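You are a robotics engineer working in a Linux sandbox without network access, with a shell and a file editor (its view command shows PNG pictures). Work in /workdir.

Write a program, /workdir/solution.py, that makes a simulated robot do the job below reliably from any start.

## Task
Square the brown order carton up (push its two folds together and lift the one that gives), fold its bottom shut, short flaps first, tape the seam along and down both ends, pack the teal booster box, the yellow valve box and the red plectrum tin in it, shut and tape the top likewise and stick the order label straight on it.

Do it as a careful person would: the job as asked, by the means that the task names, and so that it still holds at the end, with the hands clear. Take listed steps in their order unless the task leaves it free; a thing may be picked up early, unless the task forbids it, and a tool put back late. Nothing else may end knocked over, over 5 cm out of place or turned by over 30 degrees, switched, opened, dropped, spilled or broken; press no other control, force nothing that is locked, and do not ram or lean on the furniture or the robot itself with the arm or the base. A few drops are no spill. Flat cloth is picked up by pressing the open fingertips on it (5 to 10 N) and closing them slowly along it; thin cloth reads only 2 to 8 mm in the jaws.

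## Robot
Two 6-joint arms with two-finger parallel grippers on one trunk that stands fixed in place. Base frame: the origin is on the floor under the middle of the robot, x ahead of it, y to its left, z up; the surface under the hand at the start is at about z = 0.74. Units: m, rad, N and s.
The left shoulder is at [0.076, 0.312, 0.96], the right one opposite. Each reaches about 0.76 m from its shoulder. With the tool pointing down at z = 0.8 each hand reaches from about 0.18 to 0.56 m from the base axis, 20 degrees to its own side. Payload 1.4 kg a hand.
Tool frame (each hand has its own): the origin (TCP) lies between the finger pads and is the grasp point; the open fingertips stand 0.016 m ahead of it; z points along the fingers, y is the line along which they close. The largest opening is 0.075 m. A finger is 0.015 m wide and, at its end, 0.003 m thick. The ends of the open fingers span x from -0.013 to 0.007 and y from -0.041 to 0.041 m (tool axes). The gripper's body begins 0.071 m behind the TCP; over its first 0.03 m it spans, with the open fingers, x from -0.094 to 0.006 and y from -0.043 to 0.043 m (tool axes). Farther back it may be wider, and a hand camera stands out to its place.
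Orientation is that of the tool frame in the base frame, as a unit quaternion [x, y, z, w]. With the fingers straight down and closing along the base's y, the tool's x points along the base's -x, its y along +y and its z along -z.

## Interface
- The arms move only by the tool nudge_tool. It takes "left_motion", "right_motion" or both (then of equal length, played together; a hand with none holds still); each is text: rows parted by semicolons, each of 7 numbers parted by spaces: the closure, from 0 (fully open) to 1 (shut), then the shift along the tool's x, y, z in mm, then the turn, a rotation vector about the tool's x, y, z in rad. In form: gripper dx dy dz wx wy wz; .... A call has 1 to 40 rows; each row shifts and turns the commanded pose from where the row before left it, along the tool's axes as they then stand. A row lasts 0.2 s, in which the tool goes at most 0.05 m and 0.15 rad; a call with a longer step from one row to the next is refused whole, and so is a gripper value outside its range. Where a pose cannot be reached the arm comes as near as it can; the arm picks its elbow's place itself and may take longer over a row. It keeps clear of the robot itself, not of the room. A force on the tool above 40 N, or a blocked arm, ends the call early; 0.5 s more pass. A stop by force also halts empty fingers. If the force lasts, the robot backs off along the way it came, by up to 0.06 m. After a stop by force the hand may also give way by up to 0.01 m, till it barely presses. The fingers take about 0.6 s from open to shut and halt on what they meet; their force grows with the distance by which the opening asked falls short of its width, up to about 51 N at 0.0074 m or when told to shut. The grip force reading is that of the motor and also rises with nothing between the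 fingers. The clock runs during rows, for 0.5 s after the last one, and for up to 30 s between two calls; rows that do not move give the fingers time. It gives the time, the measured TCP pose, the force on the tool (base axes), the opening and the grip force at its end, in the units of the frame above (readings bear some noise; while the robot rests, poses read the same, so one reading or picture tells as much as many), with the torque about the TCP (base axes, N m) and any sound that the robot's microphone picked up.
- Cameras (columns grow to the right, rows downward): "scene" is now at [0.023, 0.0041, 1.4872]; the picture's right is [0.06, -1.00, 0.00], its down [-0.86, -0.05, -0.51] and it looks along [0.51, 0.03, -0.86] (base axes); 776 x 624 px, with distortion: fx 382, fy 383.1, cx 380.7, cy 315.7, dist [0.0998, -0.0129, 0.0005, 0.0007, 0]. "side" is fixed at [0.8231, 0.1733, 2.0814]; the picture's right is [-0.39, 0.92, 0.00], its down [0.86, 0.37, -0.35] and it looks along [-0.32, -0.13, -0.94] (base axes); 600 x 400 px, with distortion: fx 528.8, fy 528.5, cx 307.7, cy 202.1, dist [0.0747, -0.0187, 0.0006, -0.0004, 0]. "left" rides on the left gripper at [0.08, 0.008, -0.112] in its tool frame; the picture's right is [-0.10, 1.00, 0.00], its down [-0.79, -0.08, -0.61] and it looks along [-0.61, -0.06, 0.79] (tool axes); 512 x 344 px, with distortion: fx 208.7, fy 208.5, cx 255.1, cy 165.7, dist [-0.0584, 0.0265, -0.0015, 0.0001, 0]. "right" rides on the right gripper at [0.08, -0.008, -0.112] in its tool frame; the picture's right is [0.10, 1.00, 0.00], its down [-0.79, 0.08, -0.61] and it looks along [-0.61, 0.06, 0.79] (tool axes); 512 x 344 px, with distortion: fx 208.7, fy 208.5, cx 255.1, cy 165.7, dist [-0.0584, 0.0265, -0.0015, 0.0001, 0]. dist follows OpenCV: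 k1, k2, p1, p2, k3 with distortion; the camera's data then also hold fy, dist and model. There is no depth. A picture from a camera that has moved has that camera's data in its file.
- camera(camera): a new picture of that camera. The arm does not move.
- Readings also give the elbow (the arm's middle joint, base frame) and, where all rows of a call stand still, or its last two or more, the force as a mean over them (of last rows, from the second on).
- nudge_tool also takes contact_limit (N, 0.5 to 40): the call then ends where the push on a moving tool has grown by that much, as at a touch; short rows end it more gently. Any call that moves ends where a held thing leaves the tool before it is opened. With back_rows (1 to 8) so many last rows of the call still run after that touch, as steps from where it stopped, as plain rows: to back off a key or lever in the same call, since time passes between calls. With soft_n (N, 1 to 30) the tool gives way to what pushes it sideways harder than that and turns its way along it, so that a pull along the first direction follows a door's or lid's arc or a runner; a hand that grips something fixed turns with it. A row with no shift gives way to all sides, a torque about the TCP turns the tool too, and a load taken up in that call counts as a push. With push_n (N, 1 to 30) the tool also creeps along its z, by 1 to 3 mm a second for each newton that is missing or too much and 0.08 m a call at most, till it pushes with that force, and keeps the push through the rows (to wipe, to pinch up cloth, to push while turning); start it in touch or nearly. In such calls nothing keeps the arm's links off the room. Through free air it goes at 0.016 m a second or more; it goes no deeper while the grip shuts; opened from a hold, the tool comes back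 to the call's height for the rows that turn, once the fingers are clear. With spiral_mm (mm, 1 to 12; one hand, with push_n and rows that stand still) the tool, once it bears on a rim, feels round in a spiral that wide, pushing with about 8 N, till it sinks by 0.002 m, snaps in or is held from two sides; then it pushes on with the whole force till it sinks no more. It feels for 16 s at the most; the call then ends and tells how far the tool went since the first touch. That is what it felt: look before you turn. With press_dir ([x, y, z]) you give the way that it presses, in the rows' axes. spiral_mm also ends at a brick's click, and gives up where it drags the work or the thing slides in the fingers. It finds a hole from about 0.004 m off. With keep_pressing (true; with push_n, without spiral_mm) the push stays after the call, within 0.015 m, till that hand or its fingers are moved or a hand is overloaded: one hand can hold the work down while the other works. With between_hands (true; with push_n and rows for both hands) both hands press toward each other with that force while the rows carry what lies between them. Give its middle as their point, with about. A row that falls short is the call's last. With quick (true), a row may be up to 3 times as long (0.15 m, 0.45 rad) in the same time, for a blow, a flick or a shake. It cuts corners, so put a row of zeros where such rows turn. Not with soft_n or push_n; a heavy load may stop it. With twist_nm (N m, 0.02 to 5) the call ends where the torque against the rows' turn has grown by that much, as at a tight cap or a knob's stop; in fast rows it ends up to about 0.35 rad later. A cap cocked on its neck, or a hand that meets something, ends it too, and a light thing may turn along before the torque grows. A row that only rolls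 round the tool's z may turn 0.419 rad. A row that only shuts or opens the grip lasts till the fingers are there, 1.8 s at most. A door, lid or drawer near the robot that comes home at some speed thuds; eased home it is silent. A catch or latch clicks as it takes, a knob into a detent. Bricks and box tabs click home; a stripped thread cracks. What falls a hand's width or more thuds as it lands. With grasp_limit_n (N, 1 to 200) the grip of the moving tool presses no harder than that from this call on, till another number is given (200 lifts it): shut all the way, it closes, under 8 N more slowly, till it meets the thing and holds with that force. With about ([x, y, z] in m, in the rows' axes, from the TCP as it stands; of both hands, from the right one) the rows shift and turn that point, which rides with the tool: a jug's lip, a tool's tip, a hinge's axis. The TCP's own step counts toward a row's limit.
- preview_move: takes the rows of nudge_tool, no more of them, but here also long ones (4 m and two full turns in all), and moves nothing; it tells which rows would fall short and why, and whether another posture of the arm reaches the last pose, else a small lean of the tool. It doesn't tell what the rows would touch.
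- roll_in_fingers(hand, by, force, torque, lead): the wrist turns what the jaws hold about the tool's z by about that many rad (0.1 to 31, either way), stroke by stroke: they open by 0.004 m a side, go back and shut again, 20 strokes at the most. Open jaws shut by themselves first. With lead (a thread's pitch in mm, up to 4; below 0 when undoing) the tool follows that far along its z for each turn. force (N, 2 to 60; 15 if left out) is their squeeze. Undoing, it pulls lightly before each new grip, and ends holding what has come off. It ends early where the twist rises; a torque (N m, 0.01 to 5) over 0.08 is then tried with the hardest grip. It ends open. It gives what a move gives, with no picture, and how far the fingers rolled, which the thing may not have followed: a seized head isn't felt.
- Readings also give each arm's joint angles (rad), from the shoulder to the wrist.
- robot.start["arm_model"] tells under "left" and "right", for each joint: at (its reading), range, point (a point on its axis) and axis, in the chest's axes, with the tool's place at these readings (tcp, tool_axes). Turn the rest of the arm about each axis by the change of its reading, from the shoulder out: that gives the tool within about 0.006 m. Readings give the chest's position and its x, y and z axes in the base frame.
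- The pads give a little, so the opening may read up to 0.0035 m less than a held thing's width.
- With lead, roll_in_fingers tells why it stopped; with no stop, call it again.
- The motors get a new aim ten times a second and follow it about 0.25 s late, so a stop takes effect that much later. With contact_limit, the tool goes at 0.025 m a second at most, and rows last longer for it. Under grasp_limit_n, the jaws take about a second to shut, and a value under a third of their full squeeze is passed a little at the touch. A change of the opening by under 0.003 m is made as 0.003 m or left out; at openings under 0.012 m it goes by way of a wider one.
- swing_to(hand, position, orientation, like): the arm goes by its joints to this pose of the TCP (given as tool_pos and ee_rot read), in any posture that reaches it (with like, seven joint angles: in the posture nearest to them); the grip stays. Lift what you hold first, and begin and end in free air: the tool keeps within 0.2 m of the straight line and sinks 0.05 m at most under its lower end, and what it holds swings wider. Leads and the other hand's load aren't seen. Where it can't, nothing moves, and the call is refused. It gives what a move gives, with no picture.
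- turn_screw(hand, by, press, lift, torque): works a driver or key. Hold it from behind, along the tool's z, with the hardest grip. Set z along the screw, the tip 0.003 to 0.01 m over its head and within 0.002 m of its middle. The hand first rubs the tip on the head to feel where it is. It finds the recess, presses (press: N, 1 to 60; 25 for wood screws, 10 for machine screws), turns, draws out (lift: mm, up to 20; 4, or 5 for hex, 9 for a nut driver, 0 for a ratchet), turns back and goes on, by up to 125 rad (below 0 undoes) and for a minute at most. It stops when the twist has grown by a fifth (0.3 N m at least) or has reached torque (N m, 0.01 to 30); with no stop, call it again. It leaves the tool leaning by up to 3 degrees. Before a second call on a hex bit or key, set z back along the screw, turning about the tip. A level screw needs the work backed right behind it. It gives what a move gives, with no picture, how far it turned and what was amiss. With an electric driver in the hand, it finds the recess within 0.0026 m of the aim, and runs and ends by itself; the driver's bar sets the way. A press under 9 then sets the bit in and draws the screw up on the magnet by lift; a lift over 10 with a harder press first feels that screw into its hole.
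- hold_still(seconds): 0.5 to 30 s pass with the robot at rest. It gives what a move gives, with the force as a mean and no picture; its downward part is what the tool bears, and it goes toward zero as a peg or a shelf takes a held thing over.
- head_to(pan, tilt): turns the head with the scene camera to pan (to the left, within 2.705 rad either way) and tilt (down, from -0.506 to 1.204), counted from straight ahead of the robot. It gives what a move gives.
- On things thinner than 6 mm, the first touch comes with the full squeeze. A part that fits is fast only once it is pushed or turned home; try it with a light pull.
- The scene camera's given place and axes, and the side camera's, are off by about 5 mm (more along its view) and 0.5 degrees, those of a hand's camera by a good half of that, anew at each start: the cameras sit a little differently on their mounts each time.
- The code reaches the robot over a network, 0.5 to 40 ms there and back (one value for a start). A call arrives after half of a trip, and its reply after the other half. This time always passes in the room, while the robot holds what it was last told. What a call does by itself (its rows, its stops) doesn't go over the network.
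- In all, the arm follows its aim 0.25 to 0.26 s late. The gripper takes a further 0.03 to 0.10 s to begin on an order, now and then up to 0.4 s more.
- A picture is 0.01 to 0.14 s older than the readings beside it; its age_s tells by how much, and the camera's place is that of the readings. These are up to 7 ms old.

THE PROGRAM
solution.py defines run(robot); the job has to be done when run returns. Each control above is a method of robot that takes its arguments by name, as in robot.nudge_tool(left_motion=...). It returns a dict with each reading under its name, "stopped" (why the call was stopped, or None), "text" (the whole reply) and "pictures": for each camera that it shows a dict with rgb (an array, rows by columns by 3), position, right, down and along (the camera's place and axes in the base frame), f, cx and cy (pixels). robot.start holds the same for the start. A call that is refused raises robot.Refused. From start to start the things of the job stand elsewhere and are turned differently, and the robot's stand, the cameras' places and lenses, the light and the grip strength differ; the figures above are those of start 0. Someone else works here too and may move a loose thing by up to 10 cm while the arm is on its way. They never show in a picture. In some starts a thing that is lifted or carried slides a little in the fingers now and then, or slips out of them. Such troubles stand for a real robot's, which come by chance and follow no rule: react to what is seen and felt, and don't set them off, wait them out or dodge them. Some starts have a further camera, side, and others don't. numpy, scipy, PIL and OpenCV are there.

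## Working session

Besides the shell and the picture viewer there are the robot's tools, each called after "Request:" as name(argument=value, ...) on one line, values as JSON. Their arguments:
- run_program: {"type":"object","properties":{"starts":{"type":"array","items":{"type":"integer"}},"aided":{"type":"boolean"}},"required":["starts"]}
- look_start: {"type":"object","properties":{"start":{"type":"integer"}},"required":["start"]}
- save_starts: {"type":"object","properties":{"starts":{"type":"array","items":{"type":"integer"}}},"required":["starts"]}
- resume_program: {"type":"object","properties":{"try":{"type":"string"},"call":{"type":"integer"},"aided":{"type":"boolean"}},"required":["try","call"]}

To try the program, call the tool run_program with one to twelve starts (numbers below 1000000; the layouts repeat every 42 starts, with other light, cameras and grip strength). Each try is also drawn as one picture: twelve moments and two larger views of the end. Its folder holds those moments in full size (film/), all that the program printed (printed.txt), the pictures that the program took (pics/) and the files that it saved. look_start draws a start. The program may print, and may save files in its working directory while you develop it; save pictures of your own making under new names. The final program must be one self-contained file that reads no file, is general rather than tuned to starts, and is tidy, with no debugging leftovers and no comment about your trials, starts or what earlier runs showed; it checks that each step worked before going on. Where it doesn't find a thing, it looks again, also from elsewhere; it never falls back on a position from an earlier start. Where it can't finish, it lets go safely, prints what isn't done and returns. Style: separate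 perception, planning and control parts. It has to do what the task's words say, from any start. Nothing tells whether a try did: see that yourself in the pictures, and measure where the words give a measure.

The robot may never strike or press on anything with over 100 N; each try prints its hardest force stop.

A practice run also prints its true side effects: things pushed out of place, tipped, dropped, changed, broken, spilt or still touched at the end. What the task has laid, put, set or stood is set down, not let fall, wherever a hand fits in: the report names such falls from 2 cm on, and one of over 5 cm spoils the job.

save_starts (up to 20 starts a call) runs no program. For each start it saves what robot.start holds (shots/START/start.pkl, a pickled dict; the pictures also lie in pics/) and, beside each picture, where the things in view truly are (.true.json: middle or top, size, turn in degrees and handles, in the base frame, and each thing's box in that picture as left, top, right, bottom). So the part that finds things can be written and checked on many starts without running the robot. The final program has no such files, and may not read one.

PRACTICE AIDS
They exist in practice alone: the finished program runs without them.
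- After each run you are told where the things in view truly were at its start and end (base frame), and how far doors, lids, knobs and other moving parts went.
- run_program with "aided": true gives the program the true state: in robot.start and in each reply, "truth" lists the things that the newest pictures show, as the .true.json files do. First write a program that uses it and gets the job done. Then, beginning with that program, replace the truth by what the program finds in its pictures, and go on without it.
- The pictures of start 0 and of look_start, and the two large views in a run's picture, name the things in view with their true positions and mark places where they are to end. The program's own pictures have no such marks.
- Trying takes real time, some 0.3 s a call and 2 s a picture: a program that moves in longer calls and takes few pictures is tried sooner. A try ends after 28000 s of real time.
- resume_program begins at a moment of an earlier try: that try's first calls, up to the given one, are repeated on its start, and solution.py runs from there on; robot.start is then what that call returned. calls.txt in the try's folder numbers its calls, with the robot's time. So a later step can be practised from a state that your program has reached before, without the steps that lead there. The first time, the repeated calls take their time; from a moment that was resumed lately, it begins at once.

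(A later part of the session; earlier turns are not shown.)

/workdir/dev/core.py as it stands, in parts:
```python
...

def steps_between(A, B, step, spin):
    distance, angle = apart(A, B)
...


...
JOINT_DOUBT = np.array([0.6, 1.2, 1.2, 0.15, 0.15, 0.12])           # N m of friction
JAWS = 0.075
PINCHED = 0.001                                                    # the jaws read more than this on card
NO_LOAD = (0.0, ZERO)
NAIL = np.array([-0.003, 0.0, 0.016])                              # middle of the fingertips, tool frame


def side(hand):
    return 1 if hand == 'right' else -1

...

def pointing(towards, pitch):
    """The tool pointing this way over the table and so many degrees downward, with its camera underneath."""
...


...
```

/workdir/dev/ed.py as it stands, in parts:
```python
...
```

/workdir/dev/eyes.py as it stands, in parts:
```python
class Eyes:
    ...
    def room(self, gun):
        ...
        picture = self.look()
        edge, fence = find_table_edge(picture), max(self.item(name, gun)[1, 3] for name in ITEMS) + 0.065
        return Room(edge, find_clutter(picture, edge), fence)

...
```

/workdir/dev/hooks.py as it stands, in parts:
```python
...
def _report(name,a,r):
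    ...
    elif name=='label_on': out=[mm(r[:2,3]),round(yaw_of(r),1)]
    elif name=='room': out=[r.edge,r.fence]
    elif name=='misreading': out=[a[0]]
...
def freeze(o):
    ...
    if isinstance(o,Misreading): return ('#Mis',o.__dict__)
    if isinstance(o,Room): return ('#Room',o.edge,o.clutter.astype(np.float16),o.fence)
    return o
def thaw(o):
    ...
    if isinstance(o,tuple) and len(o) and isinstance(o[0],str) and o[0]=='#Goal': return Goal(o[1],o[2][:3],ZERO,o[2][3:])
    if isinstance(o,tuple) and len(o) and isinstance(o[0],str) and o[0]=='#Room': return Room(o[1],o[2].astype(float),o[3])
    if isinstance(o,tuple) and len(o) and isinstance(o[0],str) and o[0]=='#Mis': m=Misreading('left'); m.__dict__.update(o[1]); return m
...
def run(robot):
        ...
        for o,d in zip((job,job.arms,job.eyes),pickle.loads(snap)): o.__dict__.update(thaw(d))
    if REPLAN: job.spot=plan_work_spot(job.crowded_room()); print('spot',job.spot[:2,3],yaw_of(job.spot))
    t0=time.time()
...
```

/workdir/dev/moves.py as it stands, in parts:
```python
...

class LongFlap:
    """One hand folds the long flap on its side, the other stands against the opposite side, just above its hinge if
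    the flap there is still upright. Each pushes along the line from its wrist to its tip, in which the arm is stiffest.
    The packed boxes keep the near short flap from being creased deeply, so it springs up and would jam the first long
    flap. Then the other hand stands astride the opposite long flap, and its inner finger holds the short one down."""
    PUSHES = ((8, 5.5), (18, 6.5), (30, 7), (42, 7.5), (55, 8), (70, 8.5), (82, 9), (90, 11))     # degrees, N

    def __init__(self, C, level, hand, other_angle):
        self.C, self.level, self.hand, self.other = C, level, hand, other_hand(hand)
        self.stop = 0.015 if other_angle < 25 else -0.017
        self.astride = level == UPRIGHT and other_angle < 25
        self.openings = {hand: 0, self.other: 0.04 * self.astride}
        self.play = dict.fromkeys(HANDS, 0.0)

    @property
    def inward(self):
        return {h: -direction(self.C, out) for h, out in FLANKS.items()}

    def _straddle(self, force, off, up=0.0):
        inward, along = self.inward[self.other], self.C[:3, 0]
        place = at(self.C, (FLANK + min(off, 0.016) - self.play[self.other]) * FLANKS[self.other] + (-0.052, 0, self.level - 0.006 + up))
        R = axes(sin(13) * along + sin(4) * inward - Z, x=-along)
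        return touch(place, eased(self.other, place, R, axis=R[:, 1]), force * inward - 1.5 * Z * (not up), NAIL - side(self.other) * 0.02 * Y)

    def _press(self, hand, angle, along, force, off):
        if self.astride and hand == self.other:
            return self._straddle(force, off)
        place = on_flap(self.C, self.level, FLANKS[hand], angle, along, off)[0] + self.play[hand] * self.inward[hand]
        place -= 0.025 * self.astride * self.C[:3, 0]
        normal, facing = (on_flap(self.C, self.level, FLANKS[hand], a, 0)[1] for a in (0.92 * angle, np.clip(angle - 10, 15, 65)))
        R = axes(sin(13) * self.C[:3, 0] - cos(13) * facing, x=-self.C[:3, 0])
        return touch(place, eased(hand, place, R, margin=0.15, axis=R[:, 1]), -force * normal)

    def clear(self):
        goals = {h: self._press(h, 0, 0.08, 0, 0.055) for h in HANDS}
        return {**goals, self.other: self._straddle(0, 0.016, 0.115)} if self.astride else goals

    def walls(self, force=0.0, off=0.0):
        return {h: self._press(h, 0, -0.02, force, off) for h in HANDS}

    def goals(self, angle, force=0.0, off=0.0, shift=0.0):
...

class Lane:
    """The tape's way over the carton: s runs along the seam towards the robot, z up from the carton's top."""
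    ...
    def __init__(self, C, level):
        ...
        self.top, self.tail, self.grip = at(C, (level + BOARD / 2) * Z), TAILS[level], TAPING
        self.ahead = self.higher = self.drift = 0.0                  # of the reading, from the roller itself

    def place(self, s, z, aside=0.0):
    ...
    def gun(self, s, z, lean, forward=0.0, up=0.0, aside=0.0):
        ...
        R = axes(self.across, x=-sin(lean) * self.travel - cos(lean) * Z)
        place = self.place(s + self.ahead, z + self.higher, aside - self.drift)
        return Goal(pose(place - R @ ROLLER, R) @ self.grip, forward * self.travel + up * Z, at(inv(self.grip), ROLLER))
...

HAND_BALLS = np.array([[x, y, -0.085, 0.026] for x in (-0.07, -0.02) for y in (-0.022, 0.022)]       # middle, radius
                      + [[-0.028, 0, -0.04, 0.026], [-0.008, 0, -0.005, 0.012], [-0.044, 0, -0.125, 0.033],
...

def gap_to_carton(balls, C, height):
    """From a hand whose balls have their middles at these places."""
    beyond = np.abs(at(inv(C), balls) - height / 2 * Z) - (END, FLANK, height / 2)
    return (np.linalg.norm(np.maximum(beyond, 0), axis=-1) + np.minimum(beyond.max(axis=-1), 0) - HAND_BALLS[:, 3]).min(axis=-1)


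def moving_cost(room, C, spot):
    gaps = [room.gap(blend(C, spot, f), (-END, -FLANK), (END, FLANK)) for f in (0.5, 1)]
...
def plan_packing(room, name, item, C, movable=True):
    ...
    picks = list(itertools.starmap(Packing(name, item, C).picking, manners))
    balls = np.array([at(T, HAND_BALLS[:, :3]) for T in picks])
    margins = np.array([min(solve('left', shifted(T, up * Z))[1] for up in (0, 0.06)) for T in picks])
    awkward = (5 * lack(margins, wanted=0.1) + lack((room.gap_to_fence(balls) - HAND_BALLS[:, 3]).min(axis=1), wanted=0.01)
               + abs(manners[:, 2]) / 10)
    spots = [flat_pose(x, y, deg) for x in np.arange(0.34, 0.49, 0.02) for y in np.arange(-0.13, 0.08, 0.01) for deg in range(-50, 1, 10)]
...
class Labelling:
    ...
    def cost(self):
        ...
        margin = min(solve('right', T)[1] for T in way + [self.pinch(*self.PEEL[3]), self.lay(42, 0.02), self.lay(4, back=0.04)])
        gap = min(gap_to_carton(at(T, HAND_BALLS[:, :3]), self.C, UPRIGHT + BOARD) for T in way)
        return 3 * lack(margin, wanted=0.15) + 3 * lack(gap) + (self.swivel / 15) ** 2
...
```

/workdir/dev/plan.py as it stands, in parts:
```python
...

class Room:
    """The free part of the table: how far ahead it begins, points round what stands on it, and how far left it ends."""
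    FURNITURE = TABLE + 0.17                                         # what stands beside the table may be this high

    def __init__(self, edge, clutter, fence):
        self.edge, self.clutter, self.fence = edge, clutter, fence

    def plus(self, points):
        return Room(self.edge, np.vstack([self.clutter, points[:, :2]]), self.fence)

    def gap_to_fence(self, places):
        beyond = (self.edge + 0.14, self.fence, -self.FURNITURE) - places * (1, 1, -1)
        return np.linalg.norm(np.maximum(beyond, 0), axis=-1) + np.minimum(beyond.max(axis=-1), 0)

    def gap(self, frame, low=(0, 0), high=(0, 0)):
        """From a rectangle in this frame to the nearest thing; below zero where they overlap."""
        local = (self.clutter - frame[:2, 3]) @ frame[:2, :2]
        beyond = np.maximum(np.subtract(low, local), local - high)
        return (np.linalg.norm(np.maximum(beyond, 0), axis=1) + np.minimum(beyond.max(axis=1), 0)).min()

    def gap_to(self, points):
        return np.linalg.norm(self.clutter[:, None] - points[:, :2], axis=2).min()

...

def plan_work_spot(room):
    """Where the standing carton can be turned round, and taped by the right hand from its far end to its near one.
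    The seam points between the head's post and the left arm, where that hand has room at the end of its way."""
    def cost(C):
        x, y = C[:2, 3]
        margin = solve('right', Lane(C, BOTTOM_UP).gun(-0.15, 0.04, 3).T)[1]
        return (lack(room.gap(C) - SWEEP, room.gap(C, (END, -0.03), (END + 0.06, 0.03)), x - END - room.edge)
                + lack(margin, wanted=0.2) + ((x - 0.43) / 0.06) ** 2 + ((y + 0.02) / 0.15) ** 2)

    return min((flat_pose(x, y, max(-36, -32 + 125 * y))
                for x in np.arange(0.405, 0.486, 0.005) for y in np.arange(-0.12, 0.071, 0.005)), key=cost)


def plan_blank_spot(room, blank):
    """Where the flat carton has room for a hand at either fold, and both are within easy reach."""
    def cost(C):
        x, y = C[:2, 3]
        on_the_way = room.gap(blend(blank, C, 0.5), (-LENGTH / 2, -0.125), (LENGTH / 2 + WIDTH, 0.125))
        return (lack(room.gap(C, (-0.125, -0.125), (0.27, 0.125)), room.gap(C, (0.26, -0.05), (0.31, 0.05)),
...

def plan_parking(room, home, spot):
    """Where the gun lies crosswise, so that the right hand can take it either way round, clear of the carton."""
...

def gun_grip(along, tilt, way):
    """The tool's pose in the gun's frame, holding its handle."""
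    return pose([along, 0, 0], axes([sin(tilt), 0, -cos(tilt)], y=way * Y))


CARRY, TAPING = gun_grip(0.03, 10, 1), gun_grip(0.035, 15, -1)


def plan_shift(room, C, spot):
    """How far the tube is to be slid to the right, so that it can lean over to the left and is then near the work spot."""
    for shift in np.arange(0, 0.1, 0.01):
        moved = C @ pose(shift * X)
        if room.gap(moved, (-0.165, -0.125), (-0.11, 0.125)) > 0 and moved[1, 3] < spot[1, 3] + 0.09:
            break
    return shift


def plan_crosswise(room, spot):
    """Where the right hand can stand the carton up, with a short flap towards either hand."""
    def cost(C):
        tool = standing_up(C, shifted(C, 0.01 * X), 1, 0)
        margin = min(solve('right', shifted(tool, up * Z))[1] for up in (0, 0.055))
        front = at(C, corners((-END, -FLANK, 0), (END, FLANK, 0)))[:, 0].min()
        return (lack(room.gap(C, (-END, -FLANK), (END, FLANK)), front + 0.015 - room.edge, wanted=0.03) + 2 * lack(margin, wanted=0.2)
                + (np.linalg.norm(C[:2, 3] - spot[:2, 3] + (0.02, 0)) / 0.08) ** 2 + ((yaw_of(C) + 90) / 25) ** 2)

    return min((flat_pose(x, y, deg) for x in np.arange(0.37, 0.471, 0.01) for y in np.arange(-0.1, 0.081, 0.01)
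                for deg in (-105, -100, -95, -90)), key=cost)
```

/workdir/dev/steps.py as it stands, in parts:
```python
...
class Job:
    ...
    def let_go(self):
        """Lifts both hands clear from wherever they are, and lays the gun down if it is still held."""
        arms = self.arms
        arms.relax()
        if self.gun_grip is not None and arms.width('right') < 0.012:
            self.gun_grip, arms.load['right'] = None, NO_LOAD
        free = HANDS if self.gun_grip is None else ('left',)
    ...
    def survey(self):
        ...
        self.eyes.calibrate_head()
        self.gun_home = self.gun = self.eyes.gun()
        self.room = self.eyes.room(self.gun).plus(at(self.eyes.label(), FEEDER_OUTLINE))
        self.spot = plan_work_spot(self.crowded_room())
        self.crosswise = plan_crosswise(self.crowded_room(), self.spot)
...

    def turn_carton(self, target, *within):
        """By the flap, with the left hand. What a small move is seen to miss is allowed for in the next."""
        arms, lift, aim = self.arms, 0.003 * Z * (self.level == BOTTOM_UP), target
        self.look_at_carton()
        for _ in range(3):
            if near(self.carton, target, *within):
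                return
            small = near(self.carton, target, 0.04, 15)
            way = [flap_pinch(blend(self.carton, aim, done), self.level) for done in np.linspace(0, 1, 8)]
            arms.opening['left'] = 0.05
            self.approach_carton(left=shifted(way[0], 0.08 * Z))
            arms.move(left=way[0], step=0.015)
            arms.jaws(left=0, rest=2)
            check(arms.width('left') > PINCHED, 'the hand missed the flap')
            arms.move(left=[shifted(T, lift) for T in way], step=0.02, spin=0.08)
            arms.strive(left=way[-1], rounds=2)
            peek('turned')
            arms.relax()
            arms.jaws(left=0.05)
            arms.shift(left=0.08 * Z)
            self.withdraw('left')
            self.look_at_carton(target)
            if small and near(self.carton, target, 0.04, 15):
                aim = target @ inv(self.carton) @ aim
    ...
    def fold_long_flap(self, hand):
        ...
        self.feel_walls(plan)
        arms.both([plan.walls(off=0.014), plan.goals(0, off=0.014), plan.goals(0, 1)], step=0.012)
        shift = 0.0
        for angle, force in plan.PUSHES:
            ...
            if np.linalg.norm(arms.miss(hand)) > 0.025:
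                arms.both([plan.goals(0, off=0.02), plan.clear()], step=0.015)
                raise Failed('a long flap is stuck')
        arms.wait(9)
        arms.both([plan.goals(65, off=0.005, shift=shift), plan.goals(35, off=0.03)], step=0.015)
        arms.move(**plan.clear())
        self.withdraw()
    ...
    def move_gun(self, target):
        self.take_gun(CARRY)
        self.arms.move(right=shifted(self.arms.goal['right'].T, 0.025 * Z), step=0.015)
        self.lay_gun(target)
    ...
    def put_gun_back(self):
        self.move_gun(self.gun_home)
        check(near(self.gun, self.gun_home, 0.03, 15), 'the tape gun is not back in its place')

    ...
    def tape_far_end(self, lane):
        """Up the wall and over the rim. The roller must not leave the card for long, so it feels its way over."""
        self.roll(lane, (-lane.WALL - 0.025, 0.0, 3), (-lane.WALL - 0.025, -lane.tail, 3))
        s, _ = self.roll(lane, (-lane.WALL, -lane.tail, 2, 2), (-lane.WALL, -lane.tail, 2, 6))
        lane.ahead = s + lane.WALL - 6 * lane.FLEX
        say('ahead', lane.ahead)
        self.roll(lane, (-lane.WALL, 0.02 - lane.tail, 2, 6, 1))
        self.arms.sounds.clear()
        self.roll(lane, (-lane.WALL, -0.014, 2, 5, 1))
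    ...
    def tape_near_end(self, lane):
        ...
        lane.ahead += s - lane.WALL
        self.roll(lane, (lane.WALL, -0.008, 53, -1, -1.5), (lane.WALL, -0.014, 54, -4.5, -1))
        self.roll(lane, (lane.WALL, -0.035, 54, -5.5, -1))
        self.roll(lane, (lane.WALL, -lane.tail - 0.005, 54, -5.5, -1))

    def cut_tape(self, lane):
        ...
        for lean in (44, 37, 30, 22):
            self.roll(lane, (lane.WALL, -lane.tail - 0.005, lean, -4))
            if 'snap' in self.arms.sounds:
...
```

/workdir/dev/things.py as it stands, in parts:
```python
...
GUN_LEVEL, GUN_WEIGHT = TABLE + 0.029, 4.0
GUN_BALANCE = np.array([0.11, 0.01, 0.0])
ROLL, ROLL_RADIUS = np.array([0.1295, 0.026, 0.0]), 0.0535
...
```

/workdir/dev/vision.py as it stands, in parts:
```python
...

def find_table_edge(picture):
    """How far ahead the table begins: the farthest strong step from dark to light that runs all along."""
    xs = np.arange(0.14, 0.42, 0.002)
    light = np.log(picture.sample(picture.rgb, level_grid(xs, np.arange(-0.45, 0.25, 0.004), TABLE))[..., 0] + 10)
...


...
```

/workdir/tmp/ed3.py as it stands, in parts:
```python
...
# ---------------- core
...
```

```bash
cd /workdir; mkdir -p bak083; cp dev/{core,things,eyes,plan,moves,steps,hooks}.py bak083/; python3 - <<'E'
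exec(open('/workdir/dev/ed.py').read())
# ---- geometry helpers
sub('core','def steps_between(','''def outside(beyond):
    """The distance from a box, given how far a point lies beyond each of its faces. Below zero inside it."""
    return np.linalg.norm(np.maximum(beyond, 0), axis=-1) + np.minimum(beyond.max(axis=-1), 0)


def gap_to_line(point, start, end):
    part = np.clip((point - start) @ (end - start) / ((end - start) @ (end - start)), 0, 1)
    return np.linalg.norm(point - start - part * (end - start))


def steps_between(''')
between('moves','HAND_BALLS = ','def moving_cost','''def gap_to_carton(balls, C, height):
    """From a hand whose balls have their middles at these places."""
    return (outside(np.abs(at(inv(C), balls) - height / 2 * Z) - (END, FLANK, height / 2)) - HAND_BALLS[:, 3]).min(axis=-1)


''')
sub('core',"# middle of the fingertips, tool frame\n","""# middle of the fingertips, tool frame
HAND_BALLS = np.array([[x, y, -0.085, 0.026] for x in (-0.07, -0.02) for y in (-0.022, 0.022)]       # middle, radius
                      + [[-0.028, 0, -0.04, 0.026], [-0.008, 0, -0.005, 0.012], [-0.044, 0, -0.125, 0.033],
                         [-0.044, 0, -0.166, 0.04], [0.08, 0, -0.112, 0.02], [0.035, 0, -0.125, 0.012]])
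""")
sub('core','def pointing(towards','''def balls_of(T):
    """The middles of the balls that make up a hand."""
    return at(T, HAND_BALLS[:, :3])


def pointing(towards''')
sub('moves','np.array([at(T, HAND_BALLS[:, :3]) for T in picks])','np.array([balls_of(T) for T in picks])')
sub('moves','gap_to_carton(at(T, HAND_BALLS[:, :3]), self.C','gap_to_carton(balls_of(T), self.C')
sub('moves','''    awkward = (5 * lack(margins, wanted=0.1) + lack((room.gap_to_fence(balls) - HAND_BALLS[:, 3]).min(axis=1), wanted=0.01)
               + abs(manners[:, 2]) / 10)''','''    awkward = 5 * lack(margins, wanted=0.1) + lack(room.gap_to_hand(balls), wanted=0.01) + abs(manners[:, 2]) / 10''')
# ---- room
between('plan','class Room:','    def gap_to(self','''class Room:
    """The free part of the table: how far ahead it begins, points round what stands on it, and where it ends on either side."""
    FURNITURE = TABLE + 0.17                                         # what stands beside the table may be this high

    def __init__(self, edge, clutter, left, right):
        self.edge, self.clutter, self.left, self.right = edge, clutter, left, right

    def plus(self, points):
        return Room(self.edge, np.vstack([self.clutter, points[:, :2]]), self.left, self.right)

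    def gap_to_hand(self, balls):
        """From the furniture to a hand whose balls have their middles at these places."""
        left = outside((self.edge + 0.14, self.left, -self.FURNITURE) - balls * (1, 1, -1))
        right = outside((0, -self.right, -self.FURNITURE) - balls * (1, -1, -1))
        return (np.minimum(left, right) - HAND_BALLS[:, 3]).min(axis=-1)

    def gap(self, frame, low=(0, 0), high=(0, 0)):
        """From a rectangle in this frame to the nearest thing; below zero where they overlap."""
        local = (self.clutter - frame[:2, 3]) @ frame[:2, :2]
        return outside(np.maximum(np.subtract(low, local), local - high)).min()

''')
between('plan','def plan_work_spot','def plan_blank_spot','''def plan_work_spot(room):
    """Where the standing carton can be turned round, and taped by the right hand from its far end to its near one.
    At the end of that way the gun's handle has to pass the left arm, and the right arm the head's post."""
    def cost(C):
        (x, y), lane = C[:2, 3], Lane(C, BOTTOM_UP)
        first, turning, last = (lane.gun(*stage).T for stage in ((-0.15, 0.04, 3), (lane.WALL, 0, 52), (lane.WALL, -lane.tail, 54)))
        shoulder_to_elbow = chain('left', nearest_posture('left', lane.beside_the_tape(0).T))[1][1:3]
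        handle_gap = gap_to_line(at(turning @ inv(TAPING), GUN_BUTT), *shoulder_to_elbow) - ARM_RADIUS
        return (lack(room.gap(C) - SWEEP, room.gap(C, (END, -0.03), (END + 0.06, 0.03)), x - END + 0.02 - room.edge)
                + 2 * lack(solve('right', first)[1], wanted=0.25) + 2 * lack(handle_gap, wanted=0.055)
                + 2 * lack(POST_ANGLE - solve('right', last)[0][0], wanted=0.09)
                + ((x - 0.42) / 0.08) ** 2 + ((y + 0.02) / 0.15) ** 2 + ((yaw_of(C) + 30) / 20) ** 2)

    return min((flat_pose(x, y, deg) for x in np.arange(0.405, 0.486, 0.005) for y in np.arange(-0.12, 0.071, 0.01)
                for deg in range(-36, -21, 2)), key=cost)


''')
sub('core',"JAWS = 0.075\n","ARM_RADIUS = 0.06\nPOST_ANGLE = 1.69                                                  # of the first joint, beyond which an arm nears the head's post\nJAWS = 0.075\n")
sub('things',"GUN_BALANCE = np.array([0.11, 0.01, 0.0])","GUN_BALANCE, GUN_BUTT = np.array([0.11, 0.01, 0.0]), np.array([-0.06, 0.0, 0.0])")
between('plan','def plan_parking','def plan_shift','''def gun_grip(along, tilt, way):
    """The tool's pose in the gun's frame, holding its handle."""
    return pose([along, 0, 0], axes([sin(tilt), 0, -cos(tilt)], y=way * Y))


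TAPING = gun_grip(0.035, 15, -1)
CARRYING = [gun_grip(0.03, tilt, way) for way in (1, -1) for tilt in (10, 0, -10, 20, 30)]


def grip_cost(room, grip, G):
    margin = min(solve('right', shifted(G @ grip, up * Z))[1] for up in (0, 0.08))
    return 2 * lack(margin, wanted=0.2) + 4 * lack(room.gap_to_hand(balls_of(G @ grip)))


def plan_carrying(room, *places):
    """The grip in which the gun can be taken and laid at all these places."""
    return min(CARRYING, key=lambda grip: sum(grip_cost(room, grip, G) for G in places))


def plan_parking(room, home, spot):
    """Where the gun lies crosswise, so that the right hand can take it either way round, clear of the carton."""
    def cost(G):
        outline = at(G, GUN_OUTLINE)
        from_carton = np.linalg.norm(outline[:, :2] - spot[:2, 3], axis=1).min() - SWEEP - 0.03
        return (lack(room.gap_to(outline), from_carton, at(G, ROLL)[0] - ROLL_RADIUS - room.edge) + grip_cost(room, TAPING, G)
                + min(grip_cost(room, grip, G) for grip in CARRYING[:3]) + (np.linalg.norm(at(G, ROLL) - at(home, ROLL)) / 0.15) ** 2)

    return min((pose(at(home, ROLL) + (dx, dy, 0) - turn(Z, deg) @ ROLL, turn(Z, deg)) for deg in range(35, 86, 5)
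                for dx in np.arange(-0.16, 0.061, 0.02) for dy in np.arange(-0.04, 0.081, 0.01)), key=cost)


''')
between('vision','def find_table_edge','def find_clutter','''def find_table_edge(picture):
    """How far ahead the table begins: the farthest strong step from dark to light that runs all along."""
    xs = np.arange(0.14, 0.42, 0.002)
    light = np.log(picture.sample(picture.rgb, level_grid(xs, np.arange(-0.45, 0.25, 0.004), TABLE))[..., 0] + 10)
    return xs[last_step(light)] - 0.004


def find_table_end(picture, edge, within):
    """Where the table ends on the right."""
    ys = np.arange(within - 0.25, within, 0.002)
    light = np.log(picture.sample(picture.rgb, level_grid(np.arange(edge + 0.02, edge + 0.2, 0.004), ys, TABLE))[..., 0] + 10)
    return ys[last_step(light.T)] - 0.004


def last_step(light):
    """The last row at which all the columns get much lighter."""
    steps = np.median(light[6:] - light[:-6], axis=1)
    return 3 + np.flatnonzero(steps > 0.5 * steps.max())[-1]


''')
sub('vision','"""How far ahead the table begins: the farthest strong step from dark to light that runs all along."""','"""How far ahead the table begins."""')
sub('eyes','''        edge, fence = find_table_edge(picture), max(self.item(name, gun)[1, 3] for name in ITEMS) + 0.065
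        return Room(edge, find_clutter(picture, edge), fence)''','''        edge, left = find_table_edge(picture), max(self.item(name, gun)[1, 3] for name in ITEMS) + 0.065
        return Room(edge, find_clutter(picture, edge), left, find_table_end(picture, edge, gun[1, 3] - 0.07))''')
sub('hooks','o.clutter.astype(np.float16),o.fence)','o.clutter.astype(np.float16),o.left,o.right)')
sub('hooks','Room(o[1],o[2].astype(float),o[3])','Room(o[1],o[2].astype(float),o[3],o[4] if len(o)>4 else None)')
sub('hooks','out=[r.edge,r.fence]','out=[r.edge,r.left,r.right]')
sub('hooks',"    if REPLAN: job.spot=plan_work_spot(job.crowded_room()); print('spot',job.spot[:2,3],yaw_of(job.spot))",
"""    if RESUME and job.room.right is None: job.room.right=round((job.gun_home[1,3]-.207+.007)/.05)*.05-.007
    if REPLAN:
        job.spot=plan_work_spot(job.room.plus(at(job.gun_home,GUN_OUTLINE))); job.parking=plan_parking(job.room,job.gun_home,job.spot); print('spot',job.spot[:2,3],yaw_of(job.spot),'parking',job.parking[:2,3],yaw_of(job.parking))""")
sub('steps',"        self.take_gun(CARRY)\n","        self.take_gun(plan_carrying(self.room, self.gun, target))\n")
E
cat > tmp/t11.py <<'E'
exec(open('/workdir/dev/vt.py').read())
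exec(open('/workdir/dev/plan.py').read()); exec(open('/workdir/dev/moves.py').read())
for d in sorted(glob.glob('/workdir/runs/083*'))[int(sys.argv[1])::2]:
    L=pickle.load(open(d+'/log.pkl','rb')); J=pickle.loads([l for l in L if l.get('index')==1][0]['snap'])[0]
    l=[l for l in L if l.get('what')=='room' or (l.get('what')=='item')][0]; l['shot']['rgb']=cv2.imdecode(l['shot']['rgb'],1); P=Picture(l['shot'],l['mount'])
    o=J['room']; home=J['gun_home']; room=Room(o[1],o[2].astype(float),o[3],find_table_end(P,o[1],home[1,3]-.07))
    t0=time.time(); spot=plan_work_spot(room.plus(at(home,GUN_OUTLINE))); G=plan_parking(room,home,spot); g=plan_carrying(room,home,G)
    f=lambda T:'%.3f %.3f %3.0f'%(*T[:2,3],yaw_of(T))
    lane=Lane(spot,BOTTOM_UP); se=chain('left', nearest_posture('left', lane.beside_the_tape(0).T))[1][1:3]
    print(d[-7:],'r %.3f'%room.right,'spot',f(J['spot']),'->',f(spot),'hg %.3f m %.2f'%(gap_to_line(at(lane.gun(lane.WALL,0,52).T@inv(TAPING),GUN_BUTT),*se),solve('right',lane.gun(-.15,.04,3).T)[1]),'| park',f(J['parking']),'gap %.3f'%room.gap_to_hand(balls_of(J['parking']@TAPING)),'->',f(G),'gap %.3f %.3f'%(room.gap_to_hand(balls_of(G@TAPING)),room.gap_to_hand(balls_of(G@g))),'m %.2f'%min(solve('right',shifted(G@TAPING,u*Z))[1] for u in(0,.08)),'cart %.3f'%(np.linalg.norm(at(G,GUN_OUTLINE)[:,:2]-spot[:2,3],axis=1).min()-SWEEP),'clut %.3f'%room.gap_to(at(G,GUN_OUTLINE)),[i for i,x in enumerate(CARRYING) if x is g],'%.0fs'%(time.time()-t0))
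E
export OMP_NUM_THREADS=1; python3 tmp/t11.py 0 & python3 tmp/t11.py 1; wait
```

```text
start10 r -0.704 spot 0.450 -0.100 -36 -> 0.430 -0.100 -30 hg 0.156 m 0.24 | park 0.469 -0.552  40 gap 0.075 -> 0.461 -0.554  35 gap 0.075 0.091 m 0.19 cart 0.187 clut 0.064 [0] 8s
_start2 r -0.507 spot 0.425 0.035 -28 -> 0.415 0.030 -26 hg 0.099 m 0.22 | park 0.419 -0.425  50 gap -0.000 -> 0.399 -0.395  50 gap 0.030 0.040 m 0.19 cart 0.122 clut 0.020 [0] 9s
start28 r -0.556 spot 0.430 0.000 -32 -> 0.420 -0.010 -28 hg 0.115 m 0.27 | park 0.417 -0.455  50 gap 0.020 -> 0.407 -0.449  45 gap 0.027 0.039 m 0.23 cart 0.143 clut 0.031 [0] 13s
start31 r -0.557 spot 0.450 -0.020 -34 -> 0.430 -0.030 -30 hg 0.114 m 0.28 | park 0.498 -0.456  50 gap 0.019 -> 0.478 -0.446  50 gap 0.029 0.039 m 0.23 cart 0.128 clut 0.033 [0] 11s
_start5 r -0.557 spot 0.425 -0.010 -33 -> 0.420 -0.010 -28 hg 0.115 m 0.27 | park 0.482 -0.434  50 gap 0.041 -> 0.482 -0.444  50 gap 0.031 0.041 m 0.22 cart 0.151 clut 0.032 [0] 12s
_start8 r -0.507 spot 0.425 -0.020 -34 -> 0.420 -0.030 -30 hg 0.117 m 0.34 | park 0.477 -0.430  55 gap -0.006 -> 0.457 -0.400  55 gap 0.024 0.031 m 0.24 cart 0.074 clut 0.020 [0] 8s
_start1 r -0.657 spot 0.430 -0.050 -36 -> 0.420 -0.050 -30 hg 0.130 m 0.34 | park 0.454 -0.511  40 gap 0.068 -> 0.454 -0.511  40 gap 0.068 0.082 m 0.21 cart 0.186 clut 0.048 [0] 12s
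start17 r -0.557 spot 0.415 0.005 -31 -> 0.415 -0.000 -28 hg 0.110 m 0.30 | park 0.350 -0.442  40 gap 0.037 -> 0.350 -0.442  40 gap 0.037 0.051 m 0.22 cart 0.149 clut 0.056 [0] 10s
start20 r -0.607 spot 0.430 -0.020 -34 -> 0.420 -0.030 -30 hg 0.117 m 0.34 | park 0.399 -0.493  40 gap 0.036 -> 0.399 -0.493  40 gap 0.036 0.050 m 0.25 cart 0.173 clut 0.035 [0] 10s
_start3 r -0.509 spot 0.410 0.040 -27 -> 0.410 0.030 -26 hg 0.100 m 0.25 | park 0.430 -0.410  55 gap 0.015 -> 0.430 -0.400  55 gap 0.025 0.033 m 0.26 cart 0.127 clut 0.053 [0] 8s
start41 r -0.508 spot 0.485 -0.035 -36 -> 0.470 -0.090 -36 hg 0.099 m 0.18 | park 0.519 -0.412  55 gap 0.013 -> 0.529 -0.406  50 gap 0.019 0.029 m 0.10 cart 0.044 clut 0.066 [0] 11s
_start7 r -0.608 spot 0.430 -0.005 -33 -> 0.420 -0.010 -28 hg 0.115 m 0.27 | park 0.434 -0.476  50 gap 0.049 -> 0.434 -0.476  50 gap 0.049 0.059 m 0.35 cart 0.168 clut 0.035 [0] 12s
```

```bash
cd /workdir; python3 - <<'E'
exec(open('/workdir/dev/ed.py').read())
# ---- tape height
sub('moves',"        self.ahead = self.higher = self.drift = 0.0                  # of the reading, from the roller itself\n",
"        self.ahead = self.higher = 0.0                               # of the reading, from the roller itself\n        self.drift = self.sag = 0.0                                  # of the arm, from where it is sent\n")
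sub('moves',"self.place(s + self.ahead, z + self.higher, aside - self.drift)","self.place(s + self.ahead, z + self.higher + self.sag * (z < -0.025), aside - self.drift)")
sub('steps','''        self.roll(lane, (-lane.WALL - 0.025, 0.0, 3), (-lane.WALL - 0.025, -lane.tail, 3))
        s, _ = self.roll(lane, (-lane.WALL, -lane.tail, 2, 2), (-lane.WALL, -lane.tail, 2, 6))
        lane.ahead = s + lane.WALL - 6 * lane.FLEX
        say('ahead', lane.ahead)
        self.roll(lane, (-lane.WALL, 0.02 - lane.tail, 2, 6, 1))
''','''        start = 0.009 - lane.tail                                    # the roller sinks as it is pressed on
        lane.sag = start - self.roll(lane, (-lane.WALL - 0.025, 0.0, 3), (-lane.WALL - 0.025, start, 3))[1]
        s, _ = self.roll(lane, (-lane.WALL - 0.015, start, 3), (-lane.WALL, start, 2, 2), (-lane.WALL, start, 2, 6))
        lane.ahead, lane.sag = s + lane.WALL - 6 * lane.FLEX, 0.0
        say('ahead', lane.ahead)
        self.roll(lane, (-lane.WALL, 0.02 - lane.tail, 2, 6, 1))
''')
sub('steps','''        self.roll(lane, (lane.WALL, -0.008, 53, -1, -1.5), (lane.WALL, -0.014, 54, -4.5, -1))
        self.roll(lane, (lane.WALL, -0.035, 54, -5.5, -1))
        self.roll(lane, (lane.WALL, -lane.tail - 0.005, 54, -5.5, -1))
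''','''        self.roll(lane, (lane.WALL, -0.005, 53, -1, -1.5), (lane.WALL, -0.012, 54, -4.5, -1))
        lane.sag = -0.03 - self.roll(lane, (lane.WALL, -0.03, 54, -5.5, -1))[1]
        self.roll(lane, (lane.WALL, -lane.tail - 0.004, 54, -5.5, -1))
''')
sub('steps',"(lane.WALL, -lane.tail - 0.005, lean, -4)","(lane.WALL, -lane.tail - 0.003, lean, -4)")
sub('steps','''        arms = self.arms
        if not near(self.gun, self.parking, 0.04, 10):
            self.move_gun(self.parking)
''','''        arms, self.gun = self.arms, self.eyes.gun()
        if not near(self.gun, self.parking, 0.015, 7):
            self.move_gun(self.parking)
''')
sub('steps','''        self.gun = self.eyes.gun()
        arms.opening['right'] = 0.06
''','''        check(near(self.eyes.gun(), self.gun, 0.015, 7), 'the tape gun was moved')
        arms.opening['right'] = 0.06
''')
sub('steps','''        self.move_gun(self.gun_home)
''','''        self.gun = self.eyes.gun()
        self.move_gun(self.gun_home)
''')
# ---- long flaps
between('moves','class LongFlap:','class Lane:','''class LongFlap:
    """One hand folds the long flap on its side, the other stands against the opposite side, just above its hinge if
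    the flap there is still upright. Each pushes along the line from its wrist to its tip, in which the arm is stiffest.
    The packed boxes keep the near short flap from being creased deeply, so it springs up and would jam a long flap.
    Then the other hand holds it down: astride the opposite long flap while that is upright, else through that flap."""
    PUSHES = ((8, 5.5), (18, 6.5), (30, 7), (42, 7.5), (55, 8), (70, 8.5), (82, 9), (90, 11))     # degrees, N

    def __init__(self, C, level, hand, other_angle):
        self.C, self.level, self.hand, self.other = C, level, hand, other_hand(hand)
        self.stop = 0.015 if other_angle < 25 else -0.017
        self.astride, self.through = level == UPRIGHT and other_angle < 25, level == UPRIGHT and other_angle >= 25
        self.openings = {hand: 0, self.other: 0.04 * self.astride}
        self.play = dict.fromkeys(HANDS, 0.0)

    @property
    def inward(self):
        return {h: -direction(self.C, out) for h, out in FLANKS.items()}

    def _straddle(self, force, off, up=0.0):
        inward, along = self.inward[self.other], self.C[:3, 0]
        place = at(self.C, (FLANK + min(off, 0.016) - self.play[self.other]) * FLANKS[self.other] + (-0.052, 0, self.level - 0.006 + up))
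        R = axes(sin(13) * along + sin(4) * inward - Z, x=-along)
        return touch(place, eased(self.other, place, R, axis=R[:, 1]), force * inward - 1.5 * Z * (not up), NAIL - side(self.other) * 0.02 * Y)

    def _press(self, hand, angle, along, force, off, brace=0.0):
        if self.astride and hand == self.other:
            return self._straddle(force, off)
        place = on_flap(self.C, self.level, FLANKS[hand], angle, along, off)[0] + self.play[hand] * self.inward[hand]
        place -= 0.025 * self.astride * self.C[:3, 0]
        normal, facing = (on_flap(self.C, self.level, FLANKS[hand], a, 0)[1] for a in (0.92 * angle, np.clip(angle - 10, 15, 65)))
        R = axes(sin(13) * self.C[:3, 0] - cos(13) * facing, x=-self.C[:3, 0])
        return touch(place, eased(hand, place, R, margin=0.15, axis=R[:, 1]), brace * self.inward[hand] - force * normal)

    def clear(self):
        goals = {h: self._press(h, 0, 0.08, 0, 0.055) for h in HANDS}
        return {**goals, self.other: self._straddle(0, 0.016, 0.115)} if self.astride else goals

    def walls(self, force=0.0, off=0.0):
        return {h: self._press(h, 0, -0.02, force, off) for h in HANDS}

    def goals(self, angle, force=0.0, off=0.0, shift=0.0, other_angle=90):
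        flap = self._press(self.hand, angle, np.interp(angle, (0, 30, 90), (0.054, 0.058, 0.052)), force, off)
        brace = force * cos(0.92 * angle)
        other = (self._press(self.other, other_angle, 0.045, 9 * (not off), off, 0.6 * brace) if self.through
                 else self._press(self.other, 0, self.stop, brace, off))
        return {self.hand: flap.shifted(shift * self.inward[self.hand]), self.other: other}

    def way_in(self):
        return [self.walls(off=0.014), *[self.goals(0, off=0.014, other_angle=a) for a in (0, 35, 70)[:1 + 2 * self.through]], self.goals(0, 1)]

    def way_out(self, angle, shift):
        return [self.goals(a, off=off, shift=shift, other_angle=b) for a, off, b in ((0.72 * angle, 0.005, 65), (0.39 * angle, 0.03, 35))]


def plan_turning(C, target, level):
    """The hand that carries the carton by one of its long flaps, and its way."""
    def way(out, ahead, pitch):
        return [pose(on_flap(T, level, out, 0, 0.052, -BOARD / 2)[0], pointing(ahead * T[:3, 0], pitch))
                for T in (blend(C, target, done) for done in np.linspace(0, 1, 8))]

    def margin(option):
        hand, poses = option
        return min(0.12, *(solve(hand, shifted(T, up * Z))[1] for T in poses for up in (0, 0.08)))

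    best = max(((hand, way(out, ahead, pitch)) for ahead in (1, -1) for pitch in ((45, 60, 75) if level == BOTTOM_UP else (60, 45, 75))
                for hand in HANDS for out in (-Y, Y)), key=margin)
    check(margin(best) > -0.1, 'the carton is out of reach')
    return best


''')
sub('steps',"        arms.both([plan.walls(off=0.014), plan.goals(0, off=0.014), plan.goals(0, 1)], step=0.012)\n","        arms.both(plan.way_in(), step=0.012)\n")
sub('steps',"                arms.both([plan.goals(0, off=0.02), plan.clear()], step=0.015)\n","                arms.both([*plan.way_out(0, shift), plan.clear()], step=0.015)\n")
sub('steps',"        arms.both([plan.goals(65, off=0.005, shift=shift), plan.goals(35, off=0.03)], step=0.015)\n","        arms.both(plan.way_out(90, shift), step=0.015)\n")
between('steps','    def turn_carton(','            self.look_at_carton(target)\n            if small','''    def turn_carton(self, target, *within):
        """By a long flap. What a small move is seen to miss is allowed for in the next."""
        arms, lift, aim = self.arms, 0.003 * Z * (self.level == BOTTOM_UP), target
        self.look_at_carton()
        for _ in range(3):
            if near(self.carton, target, *within):
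                return
            small = near(self.carton, target, 0.04, 15)
            hand, way = plan_turning(self.carton, aim, self.level)
            say('turning', hand, inv(self.carton)[1, :3] @ (way[0][:3, 3] - self.carton[:3, 3]), way[0][2, 2])
            arms.opening[hand] = 0.05
            self.approach_carton(**{hand: shifted(way[0], 0.08 * Z)})
            arms.move(step=0.015, **{hand: way[0]})
            arms.jaws(rest=2, **{hand: 0})
            check(arms.width(hand) > PINCHED, 'the hand missed the flap')
            arms.move(step=0.02, spin=0.08, **{hand: [shifted(T, lift) for T in way]})
            arms.strive(rounds=2, **{hand: way[-1]})
            peek('turned')
            arms.relax()
            arms.jaws(**{hand: 0.05})
            arms.shift(**{hand: 0.08 * Z})
            self.withdraw(hand)
''')
E
grep -n "flap_pinch\|CARRY\b" dev/{core,things,vision,eyes,plan,moves,steps,hooks}.py; cat dev/mk3.py
cat > tmp/t12.py <<'E'
exec(open('/workdir/dev/vt.py').read())
exec(open('/workdir/dev/plan.py').read()); exec(open('/workdir/dev/moves.py').read())
for lv,a,b in ((BOTTOM_UP,(.42,-.1,-100),(.43,-.1,-30)),(UPRIGHT,(.428,-.085,-32),(.38,-.06,0)),(UPRIGHT,(.38,-.123,16),(.42,-.1,-100)),(UPRIGHT,(.4,-.13,0),(.42,-.1,-100)),(UPRIGHT,(.46,-.1,-105),(.47,-.09,-36)),(BOTTOM_UP,(.46,-.1,-105),(.47,-.09,-36)),(BOTTOM_UP,(.56,-.1,-105),(.47,-.09,-36)),(BOTTOM_UP,(.33,.12,-95),(.41,.03,-26)),(UPRIGHT,(.55,.05,-30),(.41,.03,-95)),(UPRIGHT,(.44,-.2,-30),(.41,-.1,-95))):
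    C=flat_pose(*a)
    try: h,w=plan_turning(C,flat_pose(*b),lv); print(a,b,h,at(inv(C),w[0][:3,3]),C[:3,:3].T@w[0][:3,2],min(solve(h,shifted(T,u*Z))[1] for T in w for u in(0,.08)))
    except Failed as e: print(a,b,e)
E
python3 tmp/t12.py
```

```text
"""mk3.py [true] [last=N] [peek=a,b] [from=RUN[_startS]:INDEX] : dev build of solution.py"""
import sys,pickle,glob
o=dict(a.split('=') if '=' in a else (a,1) for a in sys.argv[1:]); extra='RESUME=None\n'
R=[]
for item in o.get('from','').split(',') if 'from' in o else []:
    run,i=item.split(':'); d=glob.glob('/workdir/runs/%s'%run) or glob.glob('/workdir/runs/%s*'%run); assert len(d)==1,d; d=d[0]
    l=[l for l in pickle.load(open(d+'/log.pkl','rb')) if l.get('index')==int(i)][0]
    calls=[c.split() for c in open(d+'/calls.txt') if c[0].isdigit()]
    c=min([c for c in calls if c[3]!='camera'],key=lambda c:abs(float(c[1])-l['t']))
    R.append((l['t'],int(i),l['snap'])); print('resume',d.split('/')[-1],'call',c[0],c[1],l['t'])
extra='RESUME=%r\n'%R
extra+='REPLAN=%s\n'%('replan' in o)
extra+='PREVIEW=%s\n'%('pv' in o)
extra+='LAST=%s; PEEK=%r\n'%(o.get('last',99),[p for p in o.get('peek','').split(',') if p])
parts=['core','things','vision']+(['eyes_true'] if 'true' in o else ['eyes'])+['plan','moves','steps','hooks']
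if 'exp' in o: parts.append(o['exp'])
open('/workdir/solution.py','w').write(''.join(open('/workdir/dev/%s.py'%f).read() for f in parts)+extra)
(0.42, -0.1, -100) (0.43, -0.1, -30) the carton is out of reach
(0.428, -0.085, -32) (0.38, -0.06, 0) left [0.    0.077 0.157] [ 0.5    0.    -0.866] 0.2093257375265836
(0.38, -0.123, 16) (0.42, -0.1, -100) the carton is out of reach
(0.4, -0.13, 0) (0.42, -0.1, -100) the carton is out of reach
(0.46, -0.1, -105) (0.47, -0.09, -36) left [-0.    -0.077  0.157] [ 0.707 -0.    -0.707] 0.2505889346342341
(0.46, -0.1, -105) (0.47, -0.09, -36) the carton is out of reach
(0.56, -0.1, -105) (0.47, -0.09, -36) the carton is out of reach
(0.33, 0.12, -95) (0.41, 0.03, -26) left [ 0.    -0.077  0.23 ] [ 0.707 -0.    -0.707] 0.29596406634558003
(0.55, 0.05, -30) (0.41, 0.03, -95) left [ 0.    -0.077  0.157] [ 0.707 -0.    -0.707] 0.49294661505744003
(0.44, -0.2, -30) (0.41, -0.1, -95) the carton is out of reach
```

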